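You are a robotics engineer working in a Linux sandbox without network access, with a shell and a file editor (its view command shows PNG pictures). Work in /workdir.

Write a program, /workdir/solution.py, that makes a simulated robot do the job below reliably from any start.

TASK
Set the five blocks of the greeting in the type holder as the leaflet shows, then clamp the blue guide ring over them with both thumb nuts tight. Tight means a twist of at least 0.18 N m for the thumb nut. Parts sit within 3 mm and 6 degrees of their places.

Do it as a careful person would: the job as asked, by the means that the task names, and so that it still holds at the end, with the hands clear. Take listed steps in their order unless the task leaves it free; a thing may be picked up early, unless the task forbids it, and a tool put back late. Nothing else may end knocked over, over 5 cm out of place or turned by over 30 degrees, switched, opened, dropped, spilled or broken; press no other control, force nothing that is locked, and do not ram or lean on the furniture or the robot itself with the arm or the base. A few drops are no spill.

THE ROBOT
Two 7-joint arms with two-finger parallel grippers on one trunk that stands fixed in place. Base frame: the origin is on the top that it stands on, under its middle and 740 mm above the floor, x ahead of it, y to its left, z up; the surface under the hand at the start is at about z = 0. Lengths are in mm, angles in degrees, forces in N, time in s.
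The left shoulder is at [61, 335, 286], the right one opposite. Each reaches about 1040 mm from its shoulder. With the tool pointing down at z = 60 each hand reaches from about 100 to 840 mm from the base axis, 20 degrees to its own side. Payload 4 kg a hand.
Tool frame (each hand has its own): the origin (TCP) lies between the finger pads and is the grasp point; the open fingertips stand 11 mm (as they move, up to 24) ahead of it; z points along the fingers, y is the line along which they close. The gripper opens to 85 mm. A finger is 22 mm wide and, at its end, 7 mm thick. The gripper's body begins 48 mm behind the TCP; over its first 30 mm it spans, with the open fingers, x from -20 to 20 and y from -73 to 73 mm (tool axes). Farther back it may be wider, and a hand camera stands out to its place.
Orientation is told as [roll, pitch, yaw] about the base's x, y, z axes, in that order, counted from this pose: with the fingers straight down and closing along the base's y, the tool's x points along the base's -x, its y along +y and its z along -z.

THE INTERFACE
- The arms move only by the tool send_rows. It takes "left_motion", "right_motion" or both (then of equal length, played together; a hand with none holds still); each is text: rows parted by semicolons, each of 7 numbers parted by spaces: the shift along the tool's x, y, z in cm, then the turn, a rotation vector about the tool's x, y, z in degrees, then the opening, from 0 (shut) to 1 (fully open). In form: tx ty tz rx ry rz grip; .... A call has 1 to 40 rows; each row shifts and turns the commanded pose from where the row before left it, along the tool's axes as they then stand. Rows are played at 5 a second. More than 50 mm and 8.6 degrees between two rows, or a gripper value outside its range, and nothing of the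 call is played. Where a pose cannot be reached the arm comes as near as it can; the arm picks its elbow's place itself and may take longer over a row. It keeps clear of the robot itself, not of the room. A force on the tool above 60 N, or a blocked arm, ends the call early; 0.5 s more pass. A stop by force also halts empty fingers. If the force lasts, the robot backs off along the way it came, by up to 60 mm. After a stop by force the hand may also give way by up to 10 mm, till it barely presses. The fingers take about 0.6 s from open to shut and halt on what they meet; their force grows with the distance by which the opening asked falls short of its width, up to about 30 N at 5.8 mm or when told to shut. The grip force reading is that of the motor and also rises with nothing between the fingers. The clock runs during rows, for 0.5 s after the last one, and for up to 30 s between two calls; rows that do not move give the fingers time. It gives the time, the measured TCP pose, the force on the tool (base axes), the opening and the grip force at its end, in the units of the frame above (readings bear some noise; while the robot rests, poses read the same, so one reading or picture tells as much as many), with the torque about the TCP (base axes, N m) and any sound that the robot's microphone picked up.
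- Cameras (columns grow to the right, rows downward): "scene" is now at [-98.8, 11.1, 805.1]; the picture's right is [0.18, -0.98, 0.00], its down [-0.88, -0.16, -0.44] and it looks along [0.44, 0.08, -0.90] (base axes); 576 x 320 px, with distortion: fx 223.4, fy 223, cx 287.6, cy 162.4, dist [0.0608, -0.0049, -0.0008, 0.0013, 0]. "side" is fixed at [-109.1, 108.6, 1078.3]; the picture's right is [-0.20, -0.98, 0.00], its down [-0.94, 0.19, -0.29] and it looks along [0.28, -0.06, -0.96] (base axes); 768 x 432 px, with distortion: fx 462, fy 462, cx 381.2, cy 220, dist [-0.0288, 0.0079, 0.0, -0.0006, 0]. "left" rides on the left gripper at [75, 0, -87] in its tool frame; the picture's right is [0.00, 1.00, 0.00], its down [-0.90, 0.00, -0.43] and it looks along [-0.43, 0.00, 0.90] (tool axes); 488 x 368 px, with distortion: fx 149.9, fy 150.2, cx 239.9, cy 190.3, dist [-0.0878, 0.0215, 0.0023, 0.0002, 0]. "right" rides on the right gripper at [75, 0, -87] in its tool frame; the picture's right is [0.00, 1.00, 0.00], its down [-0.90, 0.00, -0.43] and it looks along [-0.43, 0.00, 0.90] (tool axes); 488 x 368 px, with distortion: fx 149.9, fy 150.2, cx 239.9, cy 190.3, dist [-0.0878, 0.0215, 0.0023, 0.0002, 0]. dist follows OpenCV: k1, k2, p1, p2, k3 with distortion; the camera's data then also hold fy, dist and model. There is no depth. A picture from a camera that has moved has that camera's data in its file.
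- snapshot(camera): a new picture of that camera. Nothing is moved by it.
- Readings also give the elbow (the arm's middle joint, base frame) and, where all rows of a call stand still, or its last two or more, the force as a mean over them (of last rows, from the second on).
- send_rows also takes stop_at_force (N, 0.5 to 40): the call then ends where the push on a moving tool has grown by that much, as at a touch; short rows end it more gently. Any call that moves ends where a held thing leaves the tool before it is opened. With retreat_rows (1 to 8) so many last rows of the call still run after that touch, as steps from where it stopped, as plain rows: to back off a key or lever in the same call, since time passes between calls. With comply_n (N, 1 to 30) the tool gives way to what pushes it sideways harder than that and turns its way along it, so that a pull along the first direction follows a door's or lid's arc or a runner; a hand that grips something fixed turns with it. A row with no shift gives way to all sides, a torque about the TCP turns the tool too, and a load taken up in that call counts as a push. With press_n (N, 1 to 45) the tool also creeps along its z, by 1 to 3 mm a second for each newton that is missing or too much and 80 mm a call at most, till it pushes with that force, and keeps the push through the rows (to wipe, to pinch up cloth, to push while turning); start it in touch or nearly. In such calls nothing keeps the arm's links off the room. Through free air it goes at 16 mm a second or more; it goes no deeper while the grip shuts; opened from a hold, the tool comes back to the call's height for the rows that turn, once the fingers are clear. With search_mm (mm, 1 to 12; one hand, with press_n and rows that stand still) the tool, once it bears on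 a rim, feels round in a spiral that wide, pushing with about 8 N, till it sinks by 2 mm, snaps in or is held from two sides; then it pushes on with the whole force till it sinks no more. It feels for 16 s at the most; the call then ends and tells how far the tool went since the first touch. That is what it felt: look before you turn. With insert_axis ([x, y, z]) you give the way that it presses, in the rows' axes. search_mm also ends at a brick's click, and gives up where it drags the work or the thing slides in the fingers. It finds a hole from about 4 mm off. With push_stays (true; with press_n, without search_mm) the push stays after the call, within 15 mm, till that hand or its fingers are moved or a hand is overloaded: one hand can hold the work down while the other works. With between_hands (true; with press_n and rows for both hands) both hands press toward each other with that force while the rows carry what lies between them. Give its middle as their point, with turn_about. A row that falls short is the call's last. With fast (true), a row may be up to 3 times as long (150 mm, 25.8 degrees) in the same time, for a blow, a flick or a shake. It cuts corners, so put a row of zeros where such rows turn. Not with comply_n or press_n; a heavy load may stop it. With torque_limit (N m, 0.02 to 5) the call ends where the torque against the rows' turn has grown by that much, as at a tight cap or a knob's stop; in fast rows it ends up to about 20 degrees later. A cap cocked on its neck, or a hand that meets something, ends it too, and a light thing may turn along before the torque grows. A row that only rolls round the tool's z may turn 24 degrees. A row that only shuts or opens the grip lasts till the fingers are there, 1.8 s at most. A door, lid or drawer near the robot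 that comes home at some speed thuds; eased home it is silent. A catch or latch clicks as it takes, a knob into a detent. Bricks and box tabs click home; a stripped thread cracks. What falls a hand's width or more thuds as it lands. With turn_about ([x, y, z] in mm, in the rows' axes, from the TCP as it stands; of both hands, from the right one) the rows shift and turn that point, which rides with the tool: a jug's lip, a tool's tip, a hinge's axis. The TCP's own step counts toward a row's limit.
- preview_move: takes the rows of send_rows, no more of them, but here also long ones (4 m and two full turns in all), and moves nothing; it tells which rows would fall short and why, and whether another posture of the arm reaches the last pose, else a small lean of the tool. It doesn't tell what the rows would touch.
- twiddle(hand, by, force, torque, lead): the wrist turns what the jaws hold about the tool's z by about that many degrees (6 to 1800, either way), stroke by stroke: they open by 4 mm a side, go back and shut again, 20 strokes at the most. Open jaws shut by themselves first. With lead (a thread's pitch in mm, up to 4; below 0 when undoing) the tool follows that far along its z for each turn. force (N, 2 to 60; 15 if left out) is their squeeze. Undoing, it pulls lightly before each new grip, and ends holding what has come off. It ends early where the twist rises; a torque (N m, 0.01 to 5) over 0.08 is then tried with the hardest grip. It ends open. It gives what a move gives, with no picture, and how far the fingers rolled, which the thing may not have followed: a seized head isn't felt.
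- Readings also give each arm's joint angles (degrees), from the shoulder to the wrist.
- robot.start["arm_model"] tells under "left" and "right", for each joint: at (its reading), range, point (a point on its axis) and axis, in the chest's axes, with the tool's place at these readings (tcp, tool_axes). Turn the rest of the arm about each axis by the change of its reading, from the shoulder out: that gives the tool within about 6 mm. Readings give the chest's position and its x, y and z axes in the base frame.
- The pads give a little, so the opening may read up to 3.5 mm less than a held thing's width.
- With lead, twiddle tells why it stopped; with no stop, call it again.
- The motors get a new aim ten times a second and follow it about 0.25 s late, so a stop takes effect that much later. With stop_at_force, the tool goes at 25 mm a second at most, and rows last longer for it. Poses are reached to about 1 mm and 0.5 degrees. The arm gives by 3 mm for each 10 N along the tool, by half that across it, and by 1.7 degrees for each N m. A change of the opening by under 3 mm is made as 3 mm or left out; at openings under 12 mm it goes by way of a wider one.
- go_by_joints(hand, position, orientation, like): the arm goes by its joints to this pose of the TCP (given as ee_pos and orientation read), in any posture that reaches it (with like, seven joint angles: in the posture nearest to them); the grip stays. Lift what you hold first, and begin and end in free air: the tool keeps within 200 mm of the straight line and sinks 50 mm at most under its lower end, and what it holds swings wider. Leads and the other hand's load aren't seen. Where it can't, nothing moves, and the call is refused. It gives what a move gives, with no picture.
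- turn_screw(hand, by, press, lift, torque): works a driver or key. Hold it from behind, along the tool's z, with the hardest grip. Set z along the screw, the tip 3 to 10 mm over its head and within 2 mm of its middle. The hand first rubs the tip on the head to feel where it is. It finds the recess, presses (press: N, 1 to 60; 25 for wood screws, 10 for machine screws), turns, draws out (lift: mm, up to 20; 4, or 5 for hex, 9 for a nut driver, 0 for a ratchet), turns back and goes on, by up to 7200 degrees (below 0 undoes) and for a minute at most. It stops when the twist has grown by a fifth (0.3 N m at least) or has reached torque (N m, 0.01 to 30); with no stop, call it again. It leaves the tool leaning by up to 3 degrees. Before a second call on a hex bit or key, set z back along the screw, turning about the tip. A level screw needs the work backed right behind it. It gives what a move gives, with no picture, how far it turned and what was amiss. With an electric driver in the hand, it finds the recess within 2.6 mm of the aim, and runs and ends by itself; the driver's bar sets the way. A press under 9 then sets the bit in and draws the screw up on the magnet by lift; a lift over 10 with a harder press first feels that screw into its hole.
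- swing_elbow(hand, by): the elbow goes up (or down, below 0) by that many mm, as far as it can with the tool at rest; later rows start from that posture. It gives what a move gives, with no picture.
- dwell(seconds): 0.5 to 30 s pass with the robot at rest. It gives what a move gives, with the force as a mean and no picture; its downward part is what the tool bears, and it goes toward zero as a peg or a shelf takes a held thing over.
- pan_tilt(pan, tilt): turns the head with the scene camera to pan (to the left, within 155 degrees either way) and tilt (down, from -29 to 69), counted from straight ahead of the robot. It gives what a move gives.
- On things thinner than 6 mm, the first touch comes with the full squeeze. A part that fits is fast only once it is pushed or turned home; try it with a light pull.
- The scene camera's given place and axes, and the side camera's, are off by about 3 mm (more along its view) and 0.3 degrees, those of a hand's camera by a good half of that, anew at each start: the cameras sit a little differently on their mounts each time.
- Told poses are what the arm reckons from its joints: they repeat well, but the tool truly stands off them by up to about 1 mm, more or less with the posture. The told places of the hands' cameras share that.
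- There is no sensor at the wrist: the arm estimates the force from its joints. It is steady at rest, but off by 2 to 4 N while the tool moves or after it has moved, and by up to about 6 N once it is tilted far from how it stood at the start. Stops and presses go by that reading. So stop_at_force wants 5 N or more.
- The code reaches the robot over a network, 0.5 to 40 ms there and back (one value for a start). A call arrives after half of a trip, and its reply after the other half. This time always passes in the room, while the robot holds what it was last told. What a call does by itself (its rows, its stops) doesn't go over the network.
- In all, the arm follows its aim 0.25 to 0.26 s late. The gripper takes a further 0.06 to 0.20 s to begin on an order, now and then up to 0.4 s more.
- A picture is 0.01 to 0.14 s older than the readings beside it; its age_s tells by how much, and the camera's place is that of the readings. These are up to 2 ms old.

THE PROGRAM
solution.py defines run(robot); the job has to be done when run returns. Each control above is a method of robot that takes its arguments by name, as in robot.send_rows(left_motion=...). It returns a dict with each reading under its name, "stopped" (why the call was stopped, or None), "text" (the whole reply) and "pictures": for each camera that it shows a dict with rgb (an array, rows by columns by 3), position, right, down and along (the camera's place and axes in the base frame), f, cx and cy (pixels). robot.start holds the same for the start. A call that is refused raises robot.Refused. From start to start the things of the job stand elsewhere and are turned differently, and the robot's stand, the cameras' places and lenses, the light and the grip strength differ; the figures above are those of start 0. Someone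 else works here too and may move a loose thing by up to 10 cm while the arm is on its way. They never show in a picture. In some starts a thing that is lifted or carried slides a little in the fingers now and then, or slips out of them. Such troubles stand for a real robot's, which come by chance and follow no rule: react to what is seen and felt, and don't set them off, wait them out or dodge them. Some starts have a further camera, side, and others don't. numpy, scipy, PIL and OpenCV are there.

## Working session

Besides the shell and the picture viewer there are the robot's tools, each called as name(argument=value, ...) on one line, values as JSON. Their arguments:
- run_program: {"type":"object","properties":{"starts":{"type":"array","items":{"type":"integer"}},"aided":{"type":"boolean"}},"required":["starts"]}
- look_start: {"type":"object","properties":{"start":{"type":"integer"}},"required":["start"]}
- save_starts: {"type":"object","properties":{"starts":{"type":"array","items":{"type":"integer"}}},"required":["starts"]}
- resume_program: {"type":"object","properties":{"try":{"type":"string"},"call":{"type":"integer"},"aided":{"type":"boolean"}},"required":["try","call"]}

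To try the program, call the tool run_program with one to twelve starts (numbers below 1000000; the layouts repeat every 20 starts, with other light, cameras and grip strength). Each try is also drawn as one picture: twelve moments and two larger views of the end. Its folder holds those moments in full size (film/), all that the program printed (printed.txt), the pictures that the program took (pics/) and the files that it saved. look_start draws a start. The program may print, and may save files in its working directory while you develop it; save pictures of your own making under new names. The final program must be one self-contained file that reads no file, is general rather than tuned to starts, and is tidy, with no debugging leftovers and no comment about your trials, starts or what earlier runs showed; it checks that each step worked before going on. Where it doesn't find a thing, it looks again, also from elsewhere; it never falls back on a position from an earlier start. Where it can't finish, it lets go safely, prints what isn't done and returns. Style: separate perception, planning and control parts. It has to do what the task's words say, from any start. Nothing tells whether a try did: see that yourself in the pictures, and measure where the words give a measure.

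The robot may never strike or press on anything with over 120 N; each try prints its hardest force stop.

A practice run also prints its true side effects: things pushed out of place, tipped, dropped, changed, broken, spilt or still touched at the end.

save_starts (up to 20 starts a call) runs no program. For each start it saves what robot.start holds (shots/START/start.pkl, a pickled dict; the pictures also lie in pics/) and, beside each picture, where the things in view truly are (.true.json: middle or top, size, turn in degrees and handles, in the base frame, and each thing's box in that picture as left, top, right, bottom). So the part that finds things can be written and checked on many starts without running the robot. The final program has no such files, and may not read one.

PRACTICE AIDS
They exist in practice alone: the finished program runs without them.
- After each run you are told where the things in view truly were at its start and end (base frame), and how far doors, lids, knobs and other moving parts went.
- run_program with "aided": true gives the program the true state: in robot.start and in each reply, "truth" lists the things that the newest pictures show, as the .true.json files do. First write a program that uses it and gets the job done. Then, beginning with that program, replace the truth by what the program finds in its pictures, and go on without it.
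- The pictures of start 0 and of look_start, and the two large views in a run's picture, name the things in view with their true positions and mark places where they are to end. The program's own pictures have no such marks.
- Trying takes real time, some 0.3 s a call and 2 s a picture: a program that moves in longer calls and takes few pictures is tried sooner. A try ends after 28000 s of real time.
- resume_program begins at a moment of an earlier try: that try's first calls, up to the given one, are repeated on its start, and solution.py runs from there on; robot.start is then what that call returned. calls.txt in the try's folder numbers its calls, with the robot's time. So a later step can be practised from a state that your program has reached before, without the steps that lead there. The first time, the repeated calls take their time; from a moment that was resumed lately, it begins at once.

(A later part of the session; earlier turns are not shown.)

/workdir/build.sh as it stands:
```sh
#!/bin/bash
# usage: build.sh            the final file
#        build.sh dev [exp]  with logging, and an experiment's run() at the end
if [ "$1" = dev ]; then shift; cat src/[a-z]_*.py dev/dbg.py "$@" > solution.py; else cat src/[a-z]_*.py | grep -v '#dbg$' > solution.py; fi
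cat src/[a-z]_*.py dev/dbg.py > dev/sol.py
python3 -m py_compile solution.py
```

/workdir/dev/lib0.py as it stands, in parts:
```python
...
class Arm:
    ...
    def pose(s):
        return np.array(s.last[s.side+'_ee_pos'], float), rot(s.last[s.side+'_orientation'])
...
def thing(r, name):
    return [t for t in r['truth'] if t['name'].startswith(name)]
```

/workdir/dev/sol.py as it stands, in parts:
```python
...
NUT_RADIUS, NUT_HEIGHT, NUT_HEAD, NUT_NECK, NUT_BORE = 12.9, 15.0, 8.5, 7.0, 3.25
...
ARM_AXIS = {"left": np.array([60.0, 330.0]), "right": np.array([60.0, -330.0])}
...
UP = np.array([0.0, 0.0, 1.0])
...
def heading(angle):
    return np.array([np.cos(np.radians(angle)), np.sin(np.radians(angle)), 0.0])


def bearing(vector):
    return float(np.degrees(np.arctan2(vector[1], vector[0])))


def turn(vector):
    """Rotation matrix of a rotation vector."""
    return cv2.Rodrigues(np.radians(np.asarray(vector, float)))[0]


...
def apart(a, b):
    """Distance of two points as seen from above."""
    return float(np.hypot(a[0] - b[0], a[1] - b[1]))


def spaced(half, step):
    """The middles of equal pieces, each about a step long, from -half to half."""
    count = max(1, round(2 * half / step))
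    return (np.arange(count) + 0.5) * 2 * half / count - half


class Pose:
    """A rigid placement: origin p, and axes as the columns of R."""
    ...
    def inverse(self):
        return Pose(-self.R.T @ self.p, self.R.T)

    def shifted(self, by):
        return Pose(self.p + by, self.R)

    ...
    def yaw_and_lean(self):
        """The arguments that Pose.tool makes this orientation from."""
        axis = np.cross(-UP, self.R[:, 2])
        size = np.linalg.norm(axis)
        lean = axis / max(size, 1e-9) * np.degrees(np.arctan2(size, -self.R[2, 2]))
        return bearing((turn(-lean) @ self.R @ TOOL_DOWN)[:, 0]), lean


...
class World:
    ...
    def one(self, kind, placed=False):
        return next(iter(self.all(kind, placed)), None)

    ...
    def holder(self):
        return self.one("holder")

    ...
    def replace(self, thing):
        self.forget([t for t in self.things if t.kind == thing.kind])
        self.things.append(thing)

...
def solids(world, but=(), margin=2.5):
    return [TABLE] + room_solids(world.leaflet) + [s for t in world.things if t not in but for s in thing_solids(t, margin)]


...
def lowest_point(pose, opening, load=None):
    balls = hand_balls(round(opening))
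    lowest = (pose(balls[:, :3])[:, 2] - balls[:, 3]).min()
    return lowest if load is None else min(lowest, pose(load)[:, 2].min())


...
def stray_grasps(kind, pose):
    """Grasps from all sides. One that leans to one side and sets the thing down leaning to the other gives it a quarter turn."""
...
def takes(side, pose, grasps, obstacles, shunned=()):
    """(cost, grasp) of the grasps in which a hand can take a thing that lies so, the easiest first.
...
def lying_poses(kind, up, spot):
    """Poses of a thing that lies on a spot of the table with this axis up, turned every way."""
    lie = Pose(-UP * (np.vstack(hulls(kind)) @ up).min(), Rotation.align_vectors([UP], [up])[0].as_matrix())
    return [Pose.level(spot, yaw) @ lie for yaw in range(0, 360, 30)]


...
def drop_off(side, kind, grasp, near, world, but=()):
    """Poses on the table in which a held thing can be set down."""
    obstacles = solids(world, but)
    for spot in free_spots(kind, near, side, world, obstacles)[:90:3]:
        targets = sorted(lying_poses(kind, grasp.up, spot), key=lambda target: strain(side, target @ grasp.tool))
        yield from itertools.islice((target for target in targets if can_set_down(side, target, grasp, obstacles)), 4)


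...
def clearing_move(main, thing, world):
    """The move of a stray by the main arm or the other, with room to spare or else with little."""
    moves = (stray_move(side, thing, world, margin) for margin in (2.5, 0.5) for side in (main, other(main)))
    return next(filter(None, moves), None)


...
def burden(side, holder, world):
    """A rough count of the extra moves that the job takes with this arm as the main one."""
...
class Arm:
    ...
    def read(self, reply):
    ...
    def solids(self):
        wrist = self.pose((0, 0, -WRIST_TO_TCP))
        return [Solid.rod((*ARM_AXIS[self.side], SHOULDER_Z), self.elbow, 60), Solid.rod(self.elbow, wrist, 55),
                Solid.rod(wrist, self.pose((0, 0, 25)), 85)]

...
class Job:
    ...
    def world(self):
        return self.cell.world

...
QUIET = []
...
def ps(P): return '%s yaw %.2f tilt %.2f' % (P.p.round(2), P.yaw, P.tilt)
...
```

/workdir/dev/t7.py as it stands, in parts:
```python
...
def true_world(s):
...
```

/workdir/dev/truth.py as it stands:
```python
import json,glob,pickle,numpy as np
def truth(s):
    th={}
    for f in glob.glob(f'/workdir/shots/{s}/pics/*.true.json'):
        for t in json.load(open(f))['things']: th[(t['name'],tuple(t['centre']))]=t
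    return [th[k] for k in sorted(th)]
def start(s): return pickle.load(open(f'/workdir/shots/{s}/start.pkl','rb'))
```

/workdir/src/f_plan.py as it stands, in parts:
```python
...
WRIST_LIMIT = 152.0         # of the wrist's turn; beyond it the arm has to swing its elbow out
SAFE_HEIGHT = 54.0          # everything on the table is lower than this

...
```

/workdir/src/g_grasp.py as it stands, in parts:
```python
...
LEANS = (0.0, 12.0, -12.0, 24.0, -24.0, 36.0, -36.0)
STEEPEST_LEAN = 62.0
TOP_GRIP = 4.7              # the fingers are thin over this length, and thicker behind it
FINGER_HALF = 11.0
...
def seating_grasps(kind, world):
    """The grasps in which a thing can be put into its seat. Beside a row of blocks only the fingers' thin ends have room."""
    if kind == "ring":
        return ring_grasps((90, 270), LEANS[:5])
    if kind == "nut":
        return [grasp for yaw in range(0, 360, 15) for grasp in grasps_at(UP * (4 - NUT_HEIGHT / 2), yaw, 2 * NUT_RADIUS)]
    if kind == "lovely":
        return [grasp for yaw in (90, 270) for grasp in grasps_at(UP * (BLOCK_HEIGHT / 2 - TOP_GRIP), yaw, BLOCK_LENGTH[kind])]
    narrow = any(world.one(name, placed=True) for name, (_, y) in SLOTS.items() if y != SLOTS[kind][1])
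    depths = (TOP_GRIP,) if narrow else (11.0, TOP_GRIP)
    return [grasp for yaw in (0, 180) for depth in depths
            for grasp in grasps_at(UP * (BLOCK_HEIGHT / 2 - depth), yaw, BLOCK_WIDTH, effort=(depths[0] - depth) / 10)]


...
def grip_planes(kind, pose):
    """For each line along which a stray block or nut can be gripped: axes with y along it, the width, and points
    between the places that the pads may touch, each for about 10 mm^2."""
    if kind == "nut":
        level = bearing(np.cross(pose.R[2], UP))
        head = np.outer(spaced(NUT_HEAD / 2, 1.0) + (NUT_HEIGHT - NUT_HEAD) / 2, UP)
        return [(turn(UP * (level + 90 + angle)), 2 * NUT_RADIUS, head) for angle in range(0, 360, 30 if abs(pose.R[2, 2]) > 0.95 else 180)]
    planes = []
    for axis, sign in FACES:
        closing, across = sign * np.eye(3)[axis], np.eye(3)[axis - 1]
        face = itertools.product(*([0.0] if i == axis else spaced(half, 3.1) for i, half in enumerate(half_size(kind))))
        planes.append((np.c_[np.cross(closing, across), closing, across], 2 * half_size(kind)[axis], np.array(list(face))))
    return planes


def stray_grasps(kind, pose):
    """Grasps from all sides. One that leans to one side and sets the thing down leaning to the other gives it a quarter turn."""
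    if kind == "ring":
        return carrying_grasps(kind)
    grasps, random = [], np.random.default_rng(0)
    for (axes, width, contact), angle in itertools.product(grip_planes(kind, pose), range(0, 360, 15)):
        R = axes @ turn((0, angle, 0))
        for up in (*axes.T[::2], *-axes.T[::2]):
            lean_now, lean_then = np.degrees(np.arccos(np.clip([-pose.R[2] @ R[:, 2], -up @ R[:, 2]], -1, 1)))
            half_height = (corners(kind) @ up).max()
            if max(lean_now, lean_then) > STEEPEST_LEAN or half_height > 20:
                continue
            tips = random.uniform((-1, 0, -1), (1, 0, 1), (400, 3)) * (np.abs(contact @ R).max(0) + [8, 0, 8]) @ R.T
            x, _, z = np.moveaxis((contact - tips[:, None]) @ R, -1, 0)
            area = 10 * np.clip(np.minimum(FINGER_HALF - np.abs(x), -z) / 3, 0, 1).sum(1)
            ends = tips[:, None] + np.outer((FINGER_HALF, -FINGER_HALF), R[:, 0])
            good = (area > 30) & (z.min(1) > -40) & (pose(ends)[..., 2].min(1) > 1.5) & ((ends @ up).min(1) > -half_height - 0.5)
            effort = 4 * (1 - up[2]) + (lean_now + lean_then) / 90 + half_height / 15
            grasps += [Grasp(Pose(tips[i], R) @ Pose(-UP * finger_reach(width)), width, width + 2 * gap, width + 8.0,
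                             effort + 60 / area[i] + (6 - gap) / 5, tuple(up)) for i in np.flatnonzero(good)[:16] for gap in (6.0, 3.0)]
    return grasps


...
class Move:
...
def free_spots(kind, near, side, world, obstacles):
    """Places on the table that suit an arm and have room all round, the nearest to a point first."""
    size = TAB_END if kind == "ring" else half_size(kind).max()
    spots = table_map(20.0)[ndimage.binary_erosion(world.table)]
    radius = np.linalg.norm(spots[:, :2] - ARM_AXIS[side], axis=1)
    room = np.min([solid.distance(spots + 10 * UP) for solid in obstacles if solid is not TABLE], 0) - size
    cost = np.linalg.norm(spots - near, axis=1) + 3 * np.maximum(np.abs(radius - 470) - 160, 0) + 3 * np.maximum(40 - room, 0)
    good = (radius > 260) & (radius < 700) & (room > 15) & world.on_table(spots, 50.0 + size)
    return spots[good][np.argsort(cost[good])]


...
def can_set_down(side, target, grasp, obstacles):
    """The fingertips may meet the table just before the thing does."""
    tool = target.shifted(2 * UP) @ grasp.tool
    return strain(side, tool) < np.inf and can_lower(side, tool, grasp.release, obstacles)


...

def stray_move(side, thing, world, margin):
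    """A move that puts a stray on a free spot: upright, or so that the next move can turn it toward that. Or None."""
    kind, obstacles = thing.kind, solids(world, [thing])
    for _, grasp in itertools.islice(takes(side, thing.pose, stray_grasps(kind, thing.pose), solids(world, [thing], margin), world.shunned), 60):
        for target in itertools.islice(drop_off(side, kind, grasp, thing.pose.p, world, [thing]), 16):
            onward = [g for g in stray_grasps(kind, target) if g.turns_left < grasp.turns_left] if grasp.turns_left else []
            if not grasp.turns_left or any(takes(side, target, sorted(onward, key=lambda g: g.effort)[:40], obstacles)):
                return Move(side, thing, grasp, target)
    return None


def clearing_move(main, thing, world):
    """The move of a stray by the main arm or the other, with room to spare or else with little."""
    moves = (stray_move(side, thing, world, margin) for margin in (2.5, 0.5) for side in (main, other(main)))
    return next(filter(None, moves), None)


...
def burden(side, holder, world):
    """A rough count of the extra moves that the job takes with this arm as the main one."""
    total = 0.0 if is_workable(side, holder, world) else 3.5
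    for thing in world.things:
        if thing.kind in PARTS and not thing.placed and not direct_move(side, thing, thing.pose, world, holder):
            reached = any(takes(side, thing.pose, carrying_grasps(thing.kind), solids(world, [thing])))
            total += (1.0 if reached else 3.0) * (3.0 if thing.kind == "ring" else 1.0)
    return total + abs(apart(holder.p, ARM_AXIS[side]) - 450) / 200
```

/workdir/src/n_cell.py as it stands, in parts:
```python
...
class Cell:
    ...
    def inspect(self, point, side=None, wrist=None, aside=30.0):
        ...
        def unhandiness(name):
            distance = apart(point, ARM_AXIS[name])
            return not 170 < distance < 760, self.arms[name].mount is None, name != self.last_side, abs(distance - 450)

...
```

```bash
cd /workdir && cat > dev/t21.py <<'EOF'
from t7 import *
QUIET.append(1)
for s,kind,at,R in ((16,'day',(-279,132),turn((90,0,0))),(13,'nut',(120,-36),turn((90,0,0)))):
    w=true_world(s)
    _,main,k=min((burden(side,w.holder.pose,w),side,k) for side in ARM_AXIS for k in (0,))
    th=w.one(kind); th.pose=Pose(w.holder.pose((*at,7 if kind=='day' else 12.9)),R); th.astray=True
    for i in range(2):
        m=clearing_move(main,th,w); th.pose=m.target
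        print(m.side,m.grasp.turns_left,ps(m.target), apart(m.target.p,ARM_AXIS[m.side]))
    obstacles=solids(w,[th])
    for side in ARM_AXIS:
        opts=list(itertools.islice(takes(side, th.pose, stray_grasps(kind, th.pose), obstacles),100))
        print(side,len(opts),[g.turns_left for _,g in opts])
        for c,g in opts[:70:6]:
            d=next(drop_off(side,kind,g,th.pose.p,w,[th]),None)
            t=lying_poses(kind,g.up,th.pose.p*[1,1,0])
            print('  ',round(c,2),g.turns_left,round(g.width),'lean now',np.linalg.norm((th.pose@g.tool).yaw_and_lean()[1]).round(),'then',np.linalg.norm((t[0]@g.tool).yaw_and_lean()[1]).round(),d is not None, lowest_point(t[0].shifted(2*UP)@g.tool,g.release).round(1))
EOF
python3 dev/t21.py
```

```text
left 1 [500. 280.   7.] yaw -60.00 tilt 90.00 442.83179650969055
left 0 [500.  280.   11.5] yaw -60.00 tilt 0.00 442.83179650969055
left 100 [0, 0, 0, 0, 0, 0, 0, 0, 0, 0, 0, 0, 0, 0, 0, 0, 0, 0, 0, 0, 0, 0, 0, 0, 0, 0, 0, 0, 0, 0, 0, 0, 0, 0, 0, 0, 0, 0, 0, 0, 0, 0, 0, 0, 0, 0, 0, 0, 0, 0, 0, 0, 0, 0, 0, 0, 0, 0, 0, 0, 0, 0, 0, 0, 0, 0, 0, 0, 0, 0, 0, 0, 0, 0, 0, 0, 0, 0, 0, 0, 0, 0, 0, 0, 0, 0, 0, 0, 0, 0, 0, 0, 0, 0, 0, 0, 0, 0, 0, 0]
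   1.03 0 14 lean now 0.0 then 0.0 True 6.2
   1.13 0 31 lean now 0.0 then 0.0 True 12.0
   1.37 0 14 lean now 0.0 then 0.0 True 17.7
   1.44 0 31 lean now 15.0 then 15.0 True 8.2
   1.51 0 31 lean now 15.0 then 15.0 True 11.1
   1.59 0 31 lean now 15.0 then 15.0 True 7.0
   1.63 0 14 lean now 0.0 then 0.0 True 6.2
   1.67 0 14 lean now 15.0 then 15.0 True 13.5
   1.73 0 14 lean now 15.0 then 15.0 True 9.2
   1.77 0 14 lean now 15.0 then 15.0 True 13.4
   1.8 0 31 lean now 0.0 then 0.0 True 12.7
   1.82 0 14 lean now 15.0 then 15.0 True 6.8
right 100 [0, 0, 0, 0, 0, 0, 0, 0, 0, 0, 0, 0, 0, 0, 0, 0, 0, 0, 0, 0, 0, 0, 0, 0, 0, 0, 0, 0, 0, 0, 0, 0, 0, 0, 0, 0, 0, 0, 0, 0, 0, 0, 0, 0, 0, 0, 0, 0, 0, 0, 0, 0, 0, 0, 0, 0, 0, 0, 0, 0, 0, 0, 0, 0, 0, 0, 0, 0, 0, 0, 0, 0, 0, 0, 0, 0, 0, 0, 0, 0, 0, 0, 0, 0, 0, 0, 0, 0, 0, 0, 0, 0, 0, 0, 0, 0, 0, 0, 0, 0]
   1.48 0 31 lean now 15.0 then 15.0 True 11.1
   1.84 0 31 lean now 30.0 then 30.0 True 7.3
   2.03 0 31 lean now 15.0 then 15.0 True 17.0
   2.08 0 31 lean now 15.0 then 15.0 True 11.1
   2.17 0 31 lean now 30.0 then 30.0 True 11.8
   2.29 0 31 lean now 45.0 then 45.0 True 7.0
   2.4 0 31 lean now 30.0 then 30.0 True 9.8
   2.46 0 31 lean now 60.0 then 60.0 True 6.0
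   2.55 0 31 lean now 60.0 then 60.0 True 11.2
   2.63 0 31 lean now 15.0 then 15.0 True 17.0
   2.66 0 31 lean now 30.0 then 30.0 True 15.2
   2.73 0 31 lean now 45.0 then 45.0 True 16.2
right 1 [160.  120.   12.7] yaw -0.00 tilt 90.00 460.9772228646444
right 1 [160.  120.   12.7] yaw -0.00 tilt 90.00 460.9772228646444
left 100 [0, 0, 0, 0, 0, 0, 0, 0, 0, 0, 0, 0, 0, 0, 0, 0, 0, 0, 0, 0, 0, 0, 0, 0, 0, 0, 0, 0, 0, 0, 0, 0, 0, 0, 0, 0, 0, 0, 0, 0, 0, 0, 0, 0, 0, 0, 0, 0, 1, 1, 1, 1, 1, 1, 1, 1, 1, 1, 1, 1, 1, 1, 1, 1, 1, 1, 1, 1, 1, 1, 1, 1, 1, 1, 1, 1, 1, 1, 1, 1, 1, 1, 1, 1, 1, 1, 1, 1, 1, 1, 1, 1, 1, 1, 1, 1, 1, 1, 1, 1]
   2.27 0 26 lean now 30.0 then 60.0 True 4.0
   2.52 0 26 lean now 45.0 then 45.0 True 4.0
   2.69 0 26 lean now 30.0 then 60.0 True 4.6
   2.93 0 26 lean now 30.0 then 60.0 True 5.3
   3.09 0 26 lean now 45.0 then 45.0 True 5.8
   3.22 0 26 lean now 30.0 then 60.0 True 6.0
   3.31 0 26 lean now 30.0 then 60.0 True 4.7
   3.66 0 26 lean now 45.0 then 45.0 True 5.3
   5.95 1 26 lean now 15.0 then 15.0 True 6.1
   6.07 1 26 lean now 15.0 then 15.0 True 11.0
   6.3 1 26 lean now 30.0 then 30.0 True 9.3
   6.35 1 26 lean now 15.0 then 15.0 True 10.3
right 100 [0, 0, 0, 0, 0, 0, 0, 0, 0, 0, 0, 0, 0, 0, 0, 0, 0, 0, 0, 0, 0, 0, 0, 0, 0, 0, 0, 0, 1, 1, 1, 1, 1, 1, 1, 1, 1, 1, 1, 1, 1, 1, 1, 1, 1, 1, 1, 1, 1, 1, 1, 1, 1, 1, 1, 1, 1, 1, 1, 1, 1, 1, 1, 1, 1, 1, 1, 1, 1, 1, 1, 1, 1, 1, 1, 1, 1, 1, 1, 1, 1, 1, 1, 1, 1, 1, 1, 1, 1, 1, 1, 1, 1, 1, 1, 1, 1, 1, 1, 1]
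   2.3 0 26 lean now 30.0 then 60.0 False -16.0
   2.54 0 26 lean now 30.0 then 60.0 False -16.3
   2.91 0 26 lean now 30.0 then 60.0 False -15.6
   3.05 0 26 lean now 30.0 then 60.0 False -14.7
   3.51 0 26 lean now 30.0 then 60.0 False -15.6
   5.61 1 26 lean now 0.0 then 0.0 True 7.7
   5.88 1 26 lean now 0.0 then 0.0 True 12.1
   5.95 1 26 lean now 15.0 then 15.0 True 8.6
   5.99 1 26 lean now 15.0 then 15.0 True 10.0
   6.07 1 26 lean now 0.0 then 0.0 True 8.7
   6.21 1 26 lean now 0.0 then 0.0 True 13.7
   6.28 1 26 lean now 30.0 then 30.0 True 8.6
```

```bash
cd /workdir && python3 - <<'EOF'
p='src/g_grasp.py'; s=open(p).read()
s=s.replace('''STEEPEST_LEAN = 62.0
''','''STEEPEST_LEAN, CAMERA_LEAN = 62.0, 50.0     # the second is toward the side of the camera, which would meet the table
''')
s=s.replace('''            if max(lean_now, lean_then) > STEEPEST_LEAN or half_height > 20:
''','''            camera_dip = np.degrees(np.arcsin(np.clip(max(-pose.R[2] @ R[:, 0], -up @ R[:, 0]), -1, 1)))
            if max(lean_now, lean_then) > STEEPEST_LEAN or camera_dip > CAMERA_LEAN or half_height > 20:
''')
old=s[s.index('def stray_move('):s.index('def clearing_move(')]
new='''def can_turn(side, kind, pose, turns_left, obstacles):
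    """Whether a thing that lies so can be given a quarter turn toward upright on the spot."""
    grasps = sorted((grasp for grasp in stray_grasps(kind, pose) if grasp.turns_left < turns_left), key=lambda grasp: grasp.effort)
    return any(can_set_down(side, target, grasp, obstacles) for _, grasp in takes(side, pose, grasps[:40], obstacles)
               for target in lying_poses(kind, grasp.up, pose.p * [1, 1, 0]))


def stray_move(side, thing, world, margin):
    """A move that puts a stray on a free spot: upright, or so that the next move can turn it toward that. Or None."""
    kind, obstacles = thing.kind, solids(world, [thing])
    for _, grasp in itertools.islice(takes(side, thing.pose, stray_grasps(kind, thing.pose), solids(world, [thing], margin), world.shunned), 60):
        for target in itertools.islice(drop_off(side, kind, grasp, thing.pose.p, world, [thing]), 16):
            if not grasp.turns_left or can_turn(side, kind, target, grasp.turns_left, obstacles):
                return Move(side, thing, grasp, target)
    return None


'''
s=s.replace(old,new)
open(p,'w').write(s)
EOF
./build.sh dev; (python3 dev/t20.py 1 60 > /tmp/a.txt 2>&1 &) ; python3 dev/t20.py 2 60 > /tmp/b.txt 2>&1; sleep 15; cat /tmp/a.txt /tmp/b.txt | awk '{n=gsub(/\[[lr] w/,"&"); c[n]++; if (n>3 || /NONE/ || $NF ~ /^t[0-9][0-9]/) print} END {for (k in c) print k, c[k]}' | cut -c1-260
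```

```text
19 nut    z12.9 tilt  90 at holder [-45.  64.]: NONE t0.8
18 nut    z 7.5 tilt 180 at holder [-8. 62.]: [l w25 gap5 0>0 left2 e1.7 d46] [l w25 gap5 0>0 left2 e1.7 d0] [l w25 gap5 0>0 left2 e1.7 d0] [l w25 gap5 0>0 left2 e1.7 d0] [l w25 gap5 0>0 left2 e1.7 d0] t22.3
0 1
1 78
2 37
3 3
5 1
```

```bash
cd /workdir && cat > dev/t21.py <<'EOF'
from t7 import *
QUIET.append(1)
for s,kind,at,R in ((18,'nut',(-8,62,7.5),turn((180,0,0))),):
    w=true_world(s)
    _,main,k=min((burden(side,w.holder.pose,w),side,k) for side in ARM_AXIS for k in (0,))
    th=w.one(kind); th.pose=Pose(w.holder.pose(at),R); th.astray=True
    for i in range(2):
        m=clearing_move(main,th,w); th.pose=m.target
        print(m.side,m.grasp.turns_left,ps(m.target), apart(m.target.p,ARM_AXIS[m.side]), w.leaflet.inverse()(m.target.p))
    obstacles=solids(w,[th])
    for side in [main]:
        opts=list(itertools.islice(takes(side, th.pose, stray_grasps(kind, th.pose), obstacles),100))
        print(side,len(opts),[g.turns_left for _,g in opts])
        for c,g in opts[:70:3]:
            d=list(itertools.islice(drop_off(side,kind,g,th.pose.p,w,[th]),16))
            t=lying_poses(kind,g.up,th.pose.p*[1,1,0])
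            print('  ',round(c,2),g.turns_left,round(g.width),'lean now',np.linalg.norm((th.pose@g.tool).yaw_and_lean()[1]).round(),'then',np.linalg.norm((t[0]@g.tool).yaw_and_lean()[1]).round(),len(d), [int(can_turn(side,kind,x,g.turns_left,obstacles)) for x in d], [x.p[:2].round().tolist() for x in d[::4]])
EOF
python3 dev/t21.py
```

```text
left 2 [ 220.  -280.     7.5] yaw -0.00 tilt 180.00 630.6346010171025 [ 268.7  -272.94    7.5 ]
left 2 [ 220.  -280.     7.5] yaw -30.00 tilt 180.00 630.6346010171025 [ 268.7  -272.94    7.5 ]
left 100 [1, 1, 1, 1, 1, 1, 1, 1, 1, 1, 2, 2, 2, 2, 2, 2, 2, 2, 2, 2, 2, 2, 2, 2, 2, 2, 2, 2, 2, 2, 2, 2, 2, 2, 2, 2, 2, 2, 2, 2, 2, 2, 2, 2, 2, 2, 2, 2, 2, 2, 2, 2, 2, 2, 2, 2, 2, 2, 2, 2, 2, 2, 2, 2, 2, 2, 2, 2, 2, 2, 2, 2, 2, 2, 2, 2, 2, 2, 2, 2, 2, 2, 2, 2, 2, 2, 2, 2, 2, 2, 2, 2, 2, 2, 2, 2, 2, 2, 2, 2]
   7.27 1 26 lean now 60.0 then 30.0 16 [0, 0, 0, 0, 0, 0, 0, 0, 0, 0, 0, 0, 0, 0, 0, 0] [[220.0, -280.0], [180.0, -280.0], [200.0, -260.0], [260.0, -280.0]]
   8.0 1 26 lean now 60.0 then 30.0 16 [0, 0, 0, 0, 0, 0, 0, 0, 0, 0, 0, 0, 0, 0, 0, 0] [[220.0, -280.0], [180.0, -280.0], [200.0, -260.0], [260.0, -280.0]]
   8.18 1 26 lean now 60.0 then 30.0 16 [0, 0, 0, 0, 0, 0, 0, 0, 0, 0, 0, 0, 0, 0, 0, 0] [[220.0, -280.0], [180.0, -280.0], [200.0, -260.0], [260.0, -280.0]]
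   8.76 1 26 lean now 60.0 then 30.0 16 [0, 0, 0, 0, 0, 0, 0, 0, 0, 0, 0, 0, 0, 0, 0, 0] [[220.0, -280.0], [180.0, -280.0], [200.0, -260.0], [260.0, -280.0]]
   9.72 2 26 lean now 0.0 then 0.0 16 [1, 1, 1, 1, 1, 1, 1, 1, 1, 0, 1, 1, 1, 1, 1, 1] [[220.0, -280.0], [180.0, -280.0], [200.0, -260.0], [260.0, -280.0]]
   9.76 2 26 lean now 0.0 then 0.0 16 [1, 1, 1, 1, 1, 1, 1, 1, 1, 1, 1, 1, 1, 1, 1, 1] [[220.0, -280.0], [180.0, -280.0], [200.0, -260.0], [260.0, -280.0]]
   9.78 2 26 lean now 0.0 then 0.0 16 [1, 1, 1, 1, 1, 1, 1, 1, 1, 1, 1, 1, 1, 1, 1, 1] [[220.0, -280.0], [180.0, -280.0], [200.0, -260.0], [260.0, -280.0]]
   9.81 2 26 lean now 0.0 then 0.0 16 [1, 1, 1, 1, 1, 1, 1, 1, 1, 1, 1, 0, 1, 1, 1, 1] [[220.0, -280.0], [180.0, -280.0], [200.0, -260.0], [260.0, -280.0]]
   9.85 2 26 lean now 0.0 then 0.0 16 [1, 1, 1, 1, 1, 1, 1, 1, 1, 1, 0, 1, 1, 1, 1, 1] [[220.0, -280.0], [180.0, -280.0], [200.0, -260.0], [260.0, -280.0]]
   9.85 2 26 lean now 0.0 then 0.0 16 [1, 1, 1, 1, 1, 1, 1, 1, 1, 1, 1, 0, 1, 1, 1, 1] [[220.0, -280.0], [180.0, -280.0], [200.0, -260.0], [260.0, -280.0]]
   9.89 2 26 lean now 0.0 then 0.0 16 [1, 1, 1, 1, 1, 1, 1, 1, 1, 1, 1, 1, 1, 1, 1, 1] [[220.0, -280.0], [180.0, -280.0], [200.0, -260.0], [260.0, -280.0]]
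   9.91 2 26 lean now 0.0 then 0.0 16 [1, 1, 1, 1, 1, 1, 1, 1, 1, 1, 1, 1, 1, 1, 1, 1] [[220.0, -280.0], [180.0, -280.0], [200.0, -260.0], [260.0, -280.0]]
   9.93 2 26 lean now 0.0 then 0.0 16 [1, 1, 1, 1, 1, 1, 1, 1, 1, 1, 0, 1, 1, 1, 1, 1] [[220.0, -280.0], [180.0, -280.0], [200.0, -260.0], [260.0, -280.0]]
   9.95 2 26 lean now 0.0 then 0.0 16 [1, 1, 1, 1, 1, 1, 1, 1, 1, 1, 1, 1, 1, 1, 1, 1] [[220.0, -280.0], [180.0, -280.0], [200.0, -260.0], [260.0, -280.0]]
   9.96 2 26 lean now 0.0 then 0.0 16 [1, 1, 1, 1, 1, 1, 1, 1, 1, 1, 1, 0, 1, 1, 1, 1] [[220.0, -280.0], [180.0, -280.0], [200.0, -260.0], [260.0, -280.0]]
   10.0 2 26 lean now 0.0 then 0.0 16 [1, 1, 1, 1, 1, 1, 1, 1, 1, 1, 0, 1, 1, 1, 1, 1] [[220.0, -280.0], [180.0, -280.0], [200.0, -260.0], [260.0, -280.0]]
   10.01 2 26 lean now 0.0 then 0.0 16 [1, 1, 1, 1, 1, 1, 1, 1, 1, 1, 1, 1, 1, 1, 1, 1] [[220.0, -280.0], [180.0, -280.0], [200.0, -260.0], [260.0, -280.0]]
   10.06 2 26 lean now 0.0 then 0.0 16 [1, 1, 1, 1, 1, 1, 1, 1, 1, 1, 1, 1, 1, 1, 1, 1] [[220.0, -280.0], [180.0, -280.0], [200.0, -260.0], [260.0, -280.0]]
   10.07 2 26 lean now 0.0 then 0.0 16 [1, 1, 1, 1, 1, 1, 1, 1, 1, 1, 1, 1, 1, 1, 1, 1] [[220.0, -280.0], [180.0, -280.0], [200.0, -260.0], [260.0, -280.0]]
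   10.08 2 26 lean now 0.0 then 0.0 16 [1, 1, 1, 1, 1, 1, 1, 1, 0, 1, 1, 1, 1, 1, 1, 1] [[220.0, -280.0], [180.0, -280.0], [200.0, -260.0], [260.0, -280.0]]
   10.1 2 26 lean now 0.0 then 0.0 16 [1, 1, 1, 1, 1, 1, 1, 1, 1, 0, 1, 1, 1, 1, 1, 1] [[220.0, -280.0], [180.0, -280.0], [200.0, -260.0], [260.0, -280.0]]
   10.12 2 26 lean now 0.0 then 0.0 16 [1, 1, 1, 1, 1, 1, 1, 1, 0, 1, 1, 1, 1, 1, 1, 1] [[220.0, -280.0], [180.0, -280.0], [200.0, -260.0], [260.0, -280.0]]
   10.15 2 26 lean now 0.0 then 0.0 16 [1, 1, 1, 1, 1, 1, 1, 1, 1, 1, 1, 1, 1, 1, 1, 1] [[220.0, -280.0], [180.0, -280.0], [200.0, -260.0], [260.0, -280.0]]
   10.16 2 26 lean now 0.0 then 0.0 16 [1, 1, 1, 1, 1, 1, 1, 1, 1, 1, 1, 1, 1, 1, 1, 1] [[220.0, -280.0], [180.0, -280.0], [200.0, -260.0], [260.0, -280.0]]
```

```bash
cd /workdir && python3 - <<'EOF'
p='src/g_grasp.py'; s=open(p).read()
old=s[s.index('    if kind == "nut":\n        level = bearing'):s.index('    planes = []\n')]
new='''    if kind == "nut":
        level = bearing(np.cross(pose.R[2], UP))
        head = np.outer(spaced(NUT_HEAD / 2, 1.0) + (NUT_HEIGHT - NUT_HEAD) / 2, UP)
        if abs(pose.R[2, 2]) > 0.95:
            return [(turn(UP * angle), 2 * NUT_RADIUS, head) for angle in range(0, 360, 30)]
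        foot = np.array([5.0 * heading(angle) for angle in range(0, 360, 45)])
        return [plane for axes in (turn(UP * (level + 90)), turn(UP * (level - 90)))
                for plane in ((axes, 2 * NUT_RADIUS, head), (axes @ turn((90, 0, 0)), NUT_HEIGHT, foot))]
'''
s=s.replace(old,new)
old=s[s.index('    kind, obstacles = thing.kind, solids(world, [thing])\n    for _, grasp in itertools.islice(takes(side, thing.pose, stray'):s.index('            if not grasp.turns_left or can_turn')]
new='''    kind, obstacles = thing.kind, solids(world, [thing])
    handy = np.r_[ARM_AXIS[side], 0.0] + HANDY_RADIUS * heading(bearing(thing.pose.p[:2] - ARM_AXIS[side]))
    for _, grasp in itertools.islice(takes(side, thing.pose, stray_grasps(kind, thing.pose), solids(world, [thing], margin), world.shunned), 60):
        for target in itertools.islice(drop_off(side, kind, grasp, handy if grasp.turns_left else thing.pose.p, world, [thing]), 16):
'''
s=s.replace(old,new)
s=s.replace('np.abs(radius - 470) - 160','np.abs(radius - HANDY_RADIUS) - 160').replace('abs(apart(holder.p, ARM_AXIS[side]) - 450) / 200','abs(apart(holder.p, ARM_AXIS[side]) - HANDY_RADIUS) / 200')
open(p,'w').write(s)
p='src/f_plan.py'; s=open(p).read()
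s=s.replace('''SAFE_HEIGHT = 54.0 ''','''HANDY_RADIUS = 460.0        # from an arm's foot, where it has the most freedom
SAFE_HEIGHT = 54.0 ''')
open(p,'w').write(s)
p='src/n_cell.py'; s=open(p).read()
s=s.replace('abs(distance - 450)','abs(distance - HANDY_RADIUS)')
open(p,'w').write(s)
EOF
./build.sh dev; (python3 dev/t20.py 1 60 > /tmp/a.txt 2>&1 &) ; python3 dev/t20.py 2 60 > /tmp/b.txt 2>&1; sleep 15; cat /tmp/a.txt /tmp/b.txt | awk '{n=gsub(/\[[lr] w/,"&"); c[n]++; if (n>3 || /NONE/ || $NF ~ /^t[0-9][0-9]/ || /nut/) print} END {for (k in c) print k, c[k]}' | cut -c1-260
```

```text
 5 nut    z43.0 tilt 104 at holder [ 5. 16.]: [l w25 gap5 13>0 left1 e1.8 d133] [l w25 gap5 44>45 left0 e2.3 d0] t0.6
16 nut    z 7.5 tilt   0 at holder [-77. 109.]: [l w25 gap5 15>15 left0 e1.6 d53] t0.7
13 nut    z41.9 tilt  90 at holder [3. 4.]: [r w25 gap5 30>59 left0 e2.3 d99] t0.3
19 nut    z 7.5 tilt 180 at holder [ -43. -286.]: [r w25 gap5 0>0 left2 e1.7 d71] [r w25 gap5 59>30 left1 e3.4 d0] [r w25 gap5 44>45 left0 e2.3 d0] t1.3
 5 nut    z 7.5 tilt 180 at holder [-250.  127.]: [l w25 gap5 60>30 left1 e3.2 d280] [l w25 gap5 45>44 left0 e2.3 d0] t0.7
13 nut    z13.8 tilt  98 at holder [120. -36.]: [r w25 gap5 8>0 left1 e1.7 d20] [r w25 gap5 44>45 left0 e2.3 d0] t0.7
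 5 nut    z 7.5 tilt 180 at holder [ 31. -59.]: [l w25 gap5 0>0 left2 e1.8 d46] [l w25 gap5 59>30 left1 e3.2 d28] [l w25 gap5 44>45 left0 e2.3 d0] t1.5
 4 nut    z 7.5 tilt 180 at holder [-120.  411.]: [l w25 gap5 59>30 left1 e3.4 d164] [l w25 gap5 44>45 left0 e2.3 d0] t0.7
14 nut    z43.9 tilt  90 at holder [11. 34.]: [r w25 gap5 60>29 left0 e2.3 d140] t0.2
19 nut    z12.9 tilt  90 at holder [-45.  64.]: [r w15 gap6 14>14 left1 e2.1 d138] [r w25 gap5 30>59 left0 e2.3 d0] t0.7
11 nut    z13.3 tilt  85 at holder [-146.  231.]: [l w25 gap5 25>59 left0 e2.2 d114] t0.2
 7 nut    z12.9 tilt  90 at holder [-150.  -16.]: [l w25 gap5 30>59 left0 e2.3 d10] t0.2
12 nut    z 9.0 tilt 173 at holder [ 322. -209.]: [l w25 gap5 30>30 left2 e2.3 d313] [l w25 gap5 59>30 left1 e3.4 d0] [l w25 gap5 59>29 left0 e2.3 d0] t1.6
13 nut    z12.9 tilt  90 at holder [157. -88.]: [r w25 gap5 45>45 left0 e2.3 d6] t0.3
 6 nut    z53.5 tilt 180 at holder [71. -3.]: [l w25 gap5 30>59 left1 e2.6 d52] [l w25 gap5 45>44 left0 e2.3 d20] t1.2
17 nut    z43.9 tilt  90 at holder [-41.  16.]: [l w15 gap6 0>0 left1 e1.6 d174] [l w25 gap5 30>59 left0 e2.3 d0] t0.7
 3 nut    z40.6 tilt  90 at holder [ -3. -25.]: [r w25 gap5 0>0 left1 e1.6 d131] [r w25 gap5 30>59 left0 e2.3 d0] t0.7
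 6 nut    z12.9 tilt  90 at holder [-43. 131.]: [l w25 gap5 45>45 left0 e2.3 d8] t0.2
17 nut    z 7.5 tilt   0 at holder [-49. -88.]: [l w25 gap5 0>0 left0 e1.3 d17] t0.7
11 nut    z 7.5 tilt   0 at holder [ 25. 272.]: [l w25 gap5 29>29 left0 e1.9 d185] t0.6
19 nut    z13.2 tilt  92 at holder [-119. -294.]: [r w25 gap5 32>59 left0 e2.3 d16] t0.2
17 nut    z14.3 tilt 105 at holder [ -16. -173.]: [l w25 gap5 44>59 left0 e2.5 d9] t0.2
 5 nut    z44.0 tilt  91 at holder [-41.   6.]: [l w25 gap5 45>44 left0 e2.3 d97] t0.2
 4 nut    z13.3 tilt  87 at holder [  0. 163.]: [l w25 gap5 18>15 left1 e2.0 d272] [l w25 gap5 44>45 left0 e2.3 d0] t0.6
 9 nut    z12.9 tilt  90 at holder [-24. -63.]: [r w25 gap5 45>45 left0 e2.3 d47] t0.2
 1 nut    z12.9 tilt  90 at holder [ -79. -189.]: [l w25 gap5 45>44 left0 e2.3 d4] t0.2
12 nut    z36.5 tilt   0 at holder [ 6. 20.]: [l w25 gap5 0>0 left0 e1.3 d73] t0.7
 3 nut    z 7.5 tilt   0 at holder [ 65. 171.]: [r w25 gap5 0>0 left0 e1.2 d6] t0.7
18 nut    z 7.5 tilt 180 at holder [-8. 62.]: [l w25 gap5 0>0 left2 e1.7 d176] [l w25 gap5 59>30 left1 e3.7 d20] [l w25 gap5 30>59 left0 e2.3 d0] t1.4
 7 nut    z41.9 tilt  90 at holder [-19.  -0.]: [l w25 gap5 0>0 left1 e1.6 d124] [l w25 gap5 44>45 left0 e2.3 d0] t0.7
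 7 nut    z 7.5 tilt   0 at holder [28. 64.]: [l w25 gap5 0>0 left0 e1.2 d30] t0.7
17 nut    z40.0 tilt 162 at holder [ -2. -10.]: [l w25 gap5 27>45 left1 e2.9 d135] [l w25 gap5 30>59 left0 e2.3 d0] t1.2
 7 nut    z38.5 tilt   0 at holder [28. 10.]: [l w25 gap5 0>0 left0 e1.2 d83] t0.7
1 78
2 37
3 5
```

run_program(starts=[0,7], aided=true)

```text
start 0: the program ran to its end; ended at 852 s after 338 calls; force stops 0; side effects: none; picture: runs/017_start0/film.png
truly, at the start (base frame, mm): type holder middle [253.0, 108.0, 22.0], turned -79.0 degrees; have type block middle [85.0, 12.0, 12.0], turned 116.0 degrees; shortest type block middle [102.0, 133.0, 12.0], turned 146.0 degrees; day type block middle [405.0, 109.0, 12.0], turned 158.0 degrees; heart type block middle [263.0, 259.0, 12.0], turned -33.0 degrees; lovely type block middle [202.0, 253.0, 12.0], turned -97.0 degrees; guide ring middle [267.0, -141.0, 15.0], turned -101.0 degrees; thumb nut middle [391.0, 19.0, 8.0], turned -101.0 degrees; thumb nut middle [425.0, -51.0, 8.0], turned -15.0 degrees; leaflet middle [572.0, -16.0, 133.0], turned -89.0 degrees; ring rest middle [267.0, -141.0, 6.0], turned -101.0 degrees
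truly, at the end (base frame, mm): type holder middle [253.0, 108.0, 22.0], turned -78.0 degrees; have type block middle [237.0, 114.0, 18.0], turned 102.0 degrees; shortest type block middle [242.0, 87.0, 18.0], turned 102.0 degrees; day type block middle [265.0, 122.0, 18.0], turned 102.0 degrees; heart type block middle [270.0, 95.0, 18.0], turned 102.0 degrees; lovely type block middle [252.0, 107.0, 18.0], turned 101.0 degrees; guide ring middle [252.0, 108.0, 28.0], turned -78.0 degrees; thumb nut middle [265.0, 49.0, 38.0], turned -114.0 degrees; thumb nut middle [241.0, 166.0, 38.0], turned -19.0 degrees
.]
   [286] holder fit [252.71 108.16  -0.31] yaw 101.49 tilt 0.00 0.72 58 40
   [286] likeness 0.98
   [286] in hand nut [ 0.28  0.   -0.    0.   -0.   -0.  ]
   [290] settle [0.2  0.19 0.45 0.05 0.08 0.19]
   [291] view [263.  49.  74.]
   [291] likeness 0.98
   [291] in hand nut [-0.29  0.    0.    0.    0.   -0.  ]
   [293] peck [0. 0.] [ 0.3  0.   6.  -0.1 -0.2 -0.3]
   [294] twiddle [265.1  49.   62.8] 39.6 459.9 ['fingers rolled: 920.0', 'strokes: 6']
   [295] twiddle [265.1  48.8  60.1] 38.4 531.2 ['fingers rolled: 900.0', 'strokes: 6']
   [296] STOP the twist at the wrist rose to the torque asked for
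   [296] twiddle [264.5  48.6  58.8] 38.4 579.6 ['fingers rolled: 373.0', 'strokes: 5']
   [297] STOP the twist at the wrist rose to the torque asked for
   [297] twiddle [264.5  48.8  58.6] 38.4 601.8 ['fingers rolled: 58.0', 'strokes: 4']
   [303] pressed 0.2
== checkpoint 304 ['nut'] real 764
== checkpoint 304 ['nut'] real 764
   [304] move nut right True False 0 from [424.68 -49.68   7.55] yaw -0.00 tilt 0.03 to [240.76 166.96  38.18] yaw 11.49 tilt 0.00 tool [424.67 -49.69  28.01] yaw 45.00 tilt 179.97 25.8
   [308] view [424. -50.  76.]
   [308] track nut [-0.2 -0.2 -0. ] 0.054
   [312] grip nut 26.0 [ 0.2  0.3 -0.  -0.2 -0.   0. ]
   [313] likeness 0.98
   [313] in hand nut [ 0.14  0.28 -0.   -0.    0.    0.  ]
   [317] view [220. 137.  81.]
   [317] holder fit [252.46 108.56   0.15] yaw 101.56 tilt 0.00 0.81 38 32
   [317] likeness 0.97
   [317] in hand nut [-0.14 -0.   -0.   -0.    0.    0.  ]
   [320] view [220.  95.  81.]
   [320] holder fit [252.57 107.49   0.08] yaw 101.25 tilt 0.01 0.73 59 40
   [323] settle [-0.27  0.19  0.22  0.05  0.08  0.05]
   [324] view [240. 166.  74.]
   [324] likeness 0.97
   [324] in hand nut [ 0.21 -0.07 -0.    0.   -0.    0.  ]
   [326] peck [0. 0.] [-0.1  0.   6.4 -0.1 -0.1 -0.1]
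   [327] twiddle [240.6 166.2  63.1] 38.4 702.6 ['fingers rolled: 900.0', 'strokes: 6']
   [328] twiddle [240.2 166.4  60. ] 38.4 774.1 ['fingers rolled: 900.0', 'strokes: 6']
   [329] STOP the twist at the wrist rose to the torque asked for
   [329] twiddle [240.  166.4  58.4] 38.4 822.8 ['fingers rolled: 373.0', 'strokes: 5']
   [330] STOP the twist at the wrist rose to the torque asked for
   [330] twiddle [239.9 166.7  58.1] 38.4 835.9 ['fingers rolled: 29.0', 'strokes: 2']
   [335] pressed -0.2
== checkpoint 336 [] real 1133
== checkpoint 336 [] real 1133
Done: the greeting is set, and the ring is clamped with both nuts tight.

start 7: the program ran to its end; ended at 1604 s after 565 calls; force stops 0; side effects: none; picture: runs/017_start7/film.png
truly, at the start (base frame, mm): type holder middle [382.0, 293.0, 22.0], turned -135.0 degrees; have type block middle [516.0, 428.0, 12.0], turned -86.0 degrees; shortest type block middle [515.0, 283.0, 12.0], turned 93.0 degrees; day type block middle [605.0, 550.0, 12.0], turned 122.0 degrees; heart type block middle [620.0, 433.0, 12.0], turned 73.0 degrees; lovely type block middle [511.0, 552.0, 12.0], turned 59.0 degrees; guide ring middle [176.0, 158.0, 15.0], turned -120.0 degrees; thumb nut middle [453.0, 379.0, 8.0], turned -139.0 degrees; thumb nut middle [409.0, 459.0, 8.0], turned -63.0 degrees; leaflet middle [605.0, 163.0, 133.0], turned -131.0 degrees; ring rest middle [176.0, 158.0, 6.0], turned -120.0 degrees
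truly, at the end (base frame, mm): type holder middle [379.0, 293.0, 22.0], turned -136.0 degrees; have type block middle [375.0, 310.0, 18.0], turned 44.0 degrees; shortest type block middle [356.0, 291.0, 18.0], turned 44.0 degrees; day type block middle [397.0, 291.0, 18.0], turned 44.0 degrees; heart type block middle [377.0, 272.0, 18.0], turned 44.0 degrees; lovely type block middle [379.0, 293.0, 18.0], turned 44.0 degrees; guide ring middle [378.0, 293.0, 28.0], turned 44.0 degrees; thumb nut middle [422.0, 335.0, 38.0], turned -168.0 degrees; thumb nut middle [335.0, 252.0, 38.0], turned 151.0 degrees
 0.98
   [505] in hand nut [ 0.1 -0.1  0.  -0.  -0.  -0. ]
   [507] peck [0. 0.] [ 0.4 -0.6  5.7 -0.   0.2 -0.1]
   [508] twiddle [422.8 334.6  62.7] 38.5 1223.1 ['fingers rolled: 940.0', 'strokes: 6']
   [509] twiddle [422.7 334.6  60.6] 38.5 1294.6 ['fingers rolled: 900.0', 'strokes: 6']
   [510] STOP the twist at the wrist rose to the torque asked for
   [510] twiddle [422.8 334.8  59.8] 38.5 1333.6 ['fingers rolled: 322.0', 'strokes: 4']
   [511] STOP the twist at the wrist rose to the torque asked for
   [511] twiddle [423.  334.9  59.5] 38.5 1345.2 ['fingers rolled: 1.0', 'strokes: 2']
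   [517] pressed -0.8
== checkpoint 518 ['nut'] real 1945
== checkpoint 518 ['nut'] real 1945
   [518] move nut left True False 0 from [318.59 162.36   7.52] yaw -59.90 tilt 0.01 to [336.42 252.2   38.6 ] yaw -46.18 tilt 0.02 tool [318.6  162.36  27.97] yaw -29.90 tilt 179.99 25.8
   [522] view [319. 164.  76.]
   [522] holder fit [383.53 291.96  -0.05] yaw 40.74 tilt 0.01 0.46 37 18
   [522] track nut [ 0.6 -0.7  0. ] 0.041
   [526] grip nut 25.2 [ 1.1 -0.3 -0.6  0.1  0.2  0.2]
   [527] likeness 0.99
   [527] in hand nut [ 1.02  0.82 -0.   -0.   -0.   -0.  ]
   [531] view [304. 264.  81.]
   [531] holder fit [379.34 293.47   0.19] yaw 44.13 tilt 0.01 0.95 72 41
   [531] likeness 0.99
   [531] in hand nut [ 0.05 -0.09 -0.    0.   -0.   -0.  ]
   [534] settle [-0.19 -0.21 -0.02  0.01  0.01 -0.07]
   [535] view [336. 254.  74.]
   [535] likeness 0.99
   [535] in hand nut [-0.14  0.04 -0.    0.   -0.   -0.  ]
   [537] peck [0. 0.] [ 0.6  0.4 12.9 -0.  -0.1  0.1]
   [540] peck [0.6 0. ] [ 1.2 -0.1 12.9 -0.  -0.1  0.1]
   [543] peck [-0.6  0. ] [-0.4  0.6 12.9 -0.  -0.1  0.1]
   [546] peck [0.  0.6] [ 0.4  0.  12.9 -0.  -0.1  0.1]
   [549] peck [-0.  -0.6] [-0.1  1.1 12.8 -0.  -0.   0.1]
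   [552] peck [0.8 0.8] [ 0.9 -1.3  5.8 -0.  -0.  -0. ]
   [553] twiddle [336.5 251.3  62.4] 38.5 1466.5 ['fingers rolled: 950.0', 'strokes: 6']
   [554] twiddle [336.1 251.9  60.5] 38.5 1538.0 ['fingers rolled: 900.0', 'strokes: 6']
   [555] STOP the twist at the wrist rose to the torque asked for
   [555] twiddle [335.9 251.7  60.1] 38.5 1577.4 ['fingers rolled: 322.0', 'strokes: 4']
   [556] STOP the twist at the wrist rose to the torque asked for
   [556] twiddle [336.2 251.5  60. ] 38.5 1588.9 ['fingers rolled: 1.0', 'strokes: 2']
   [562] pressed -0.9
== checkpoint 563 [] real 2285
== checkpoint 563 [] real 2285
Done: the greeting is set, and the ring is clamped with both nuts tight.
```

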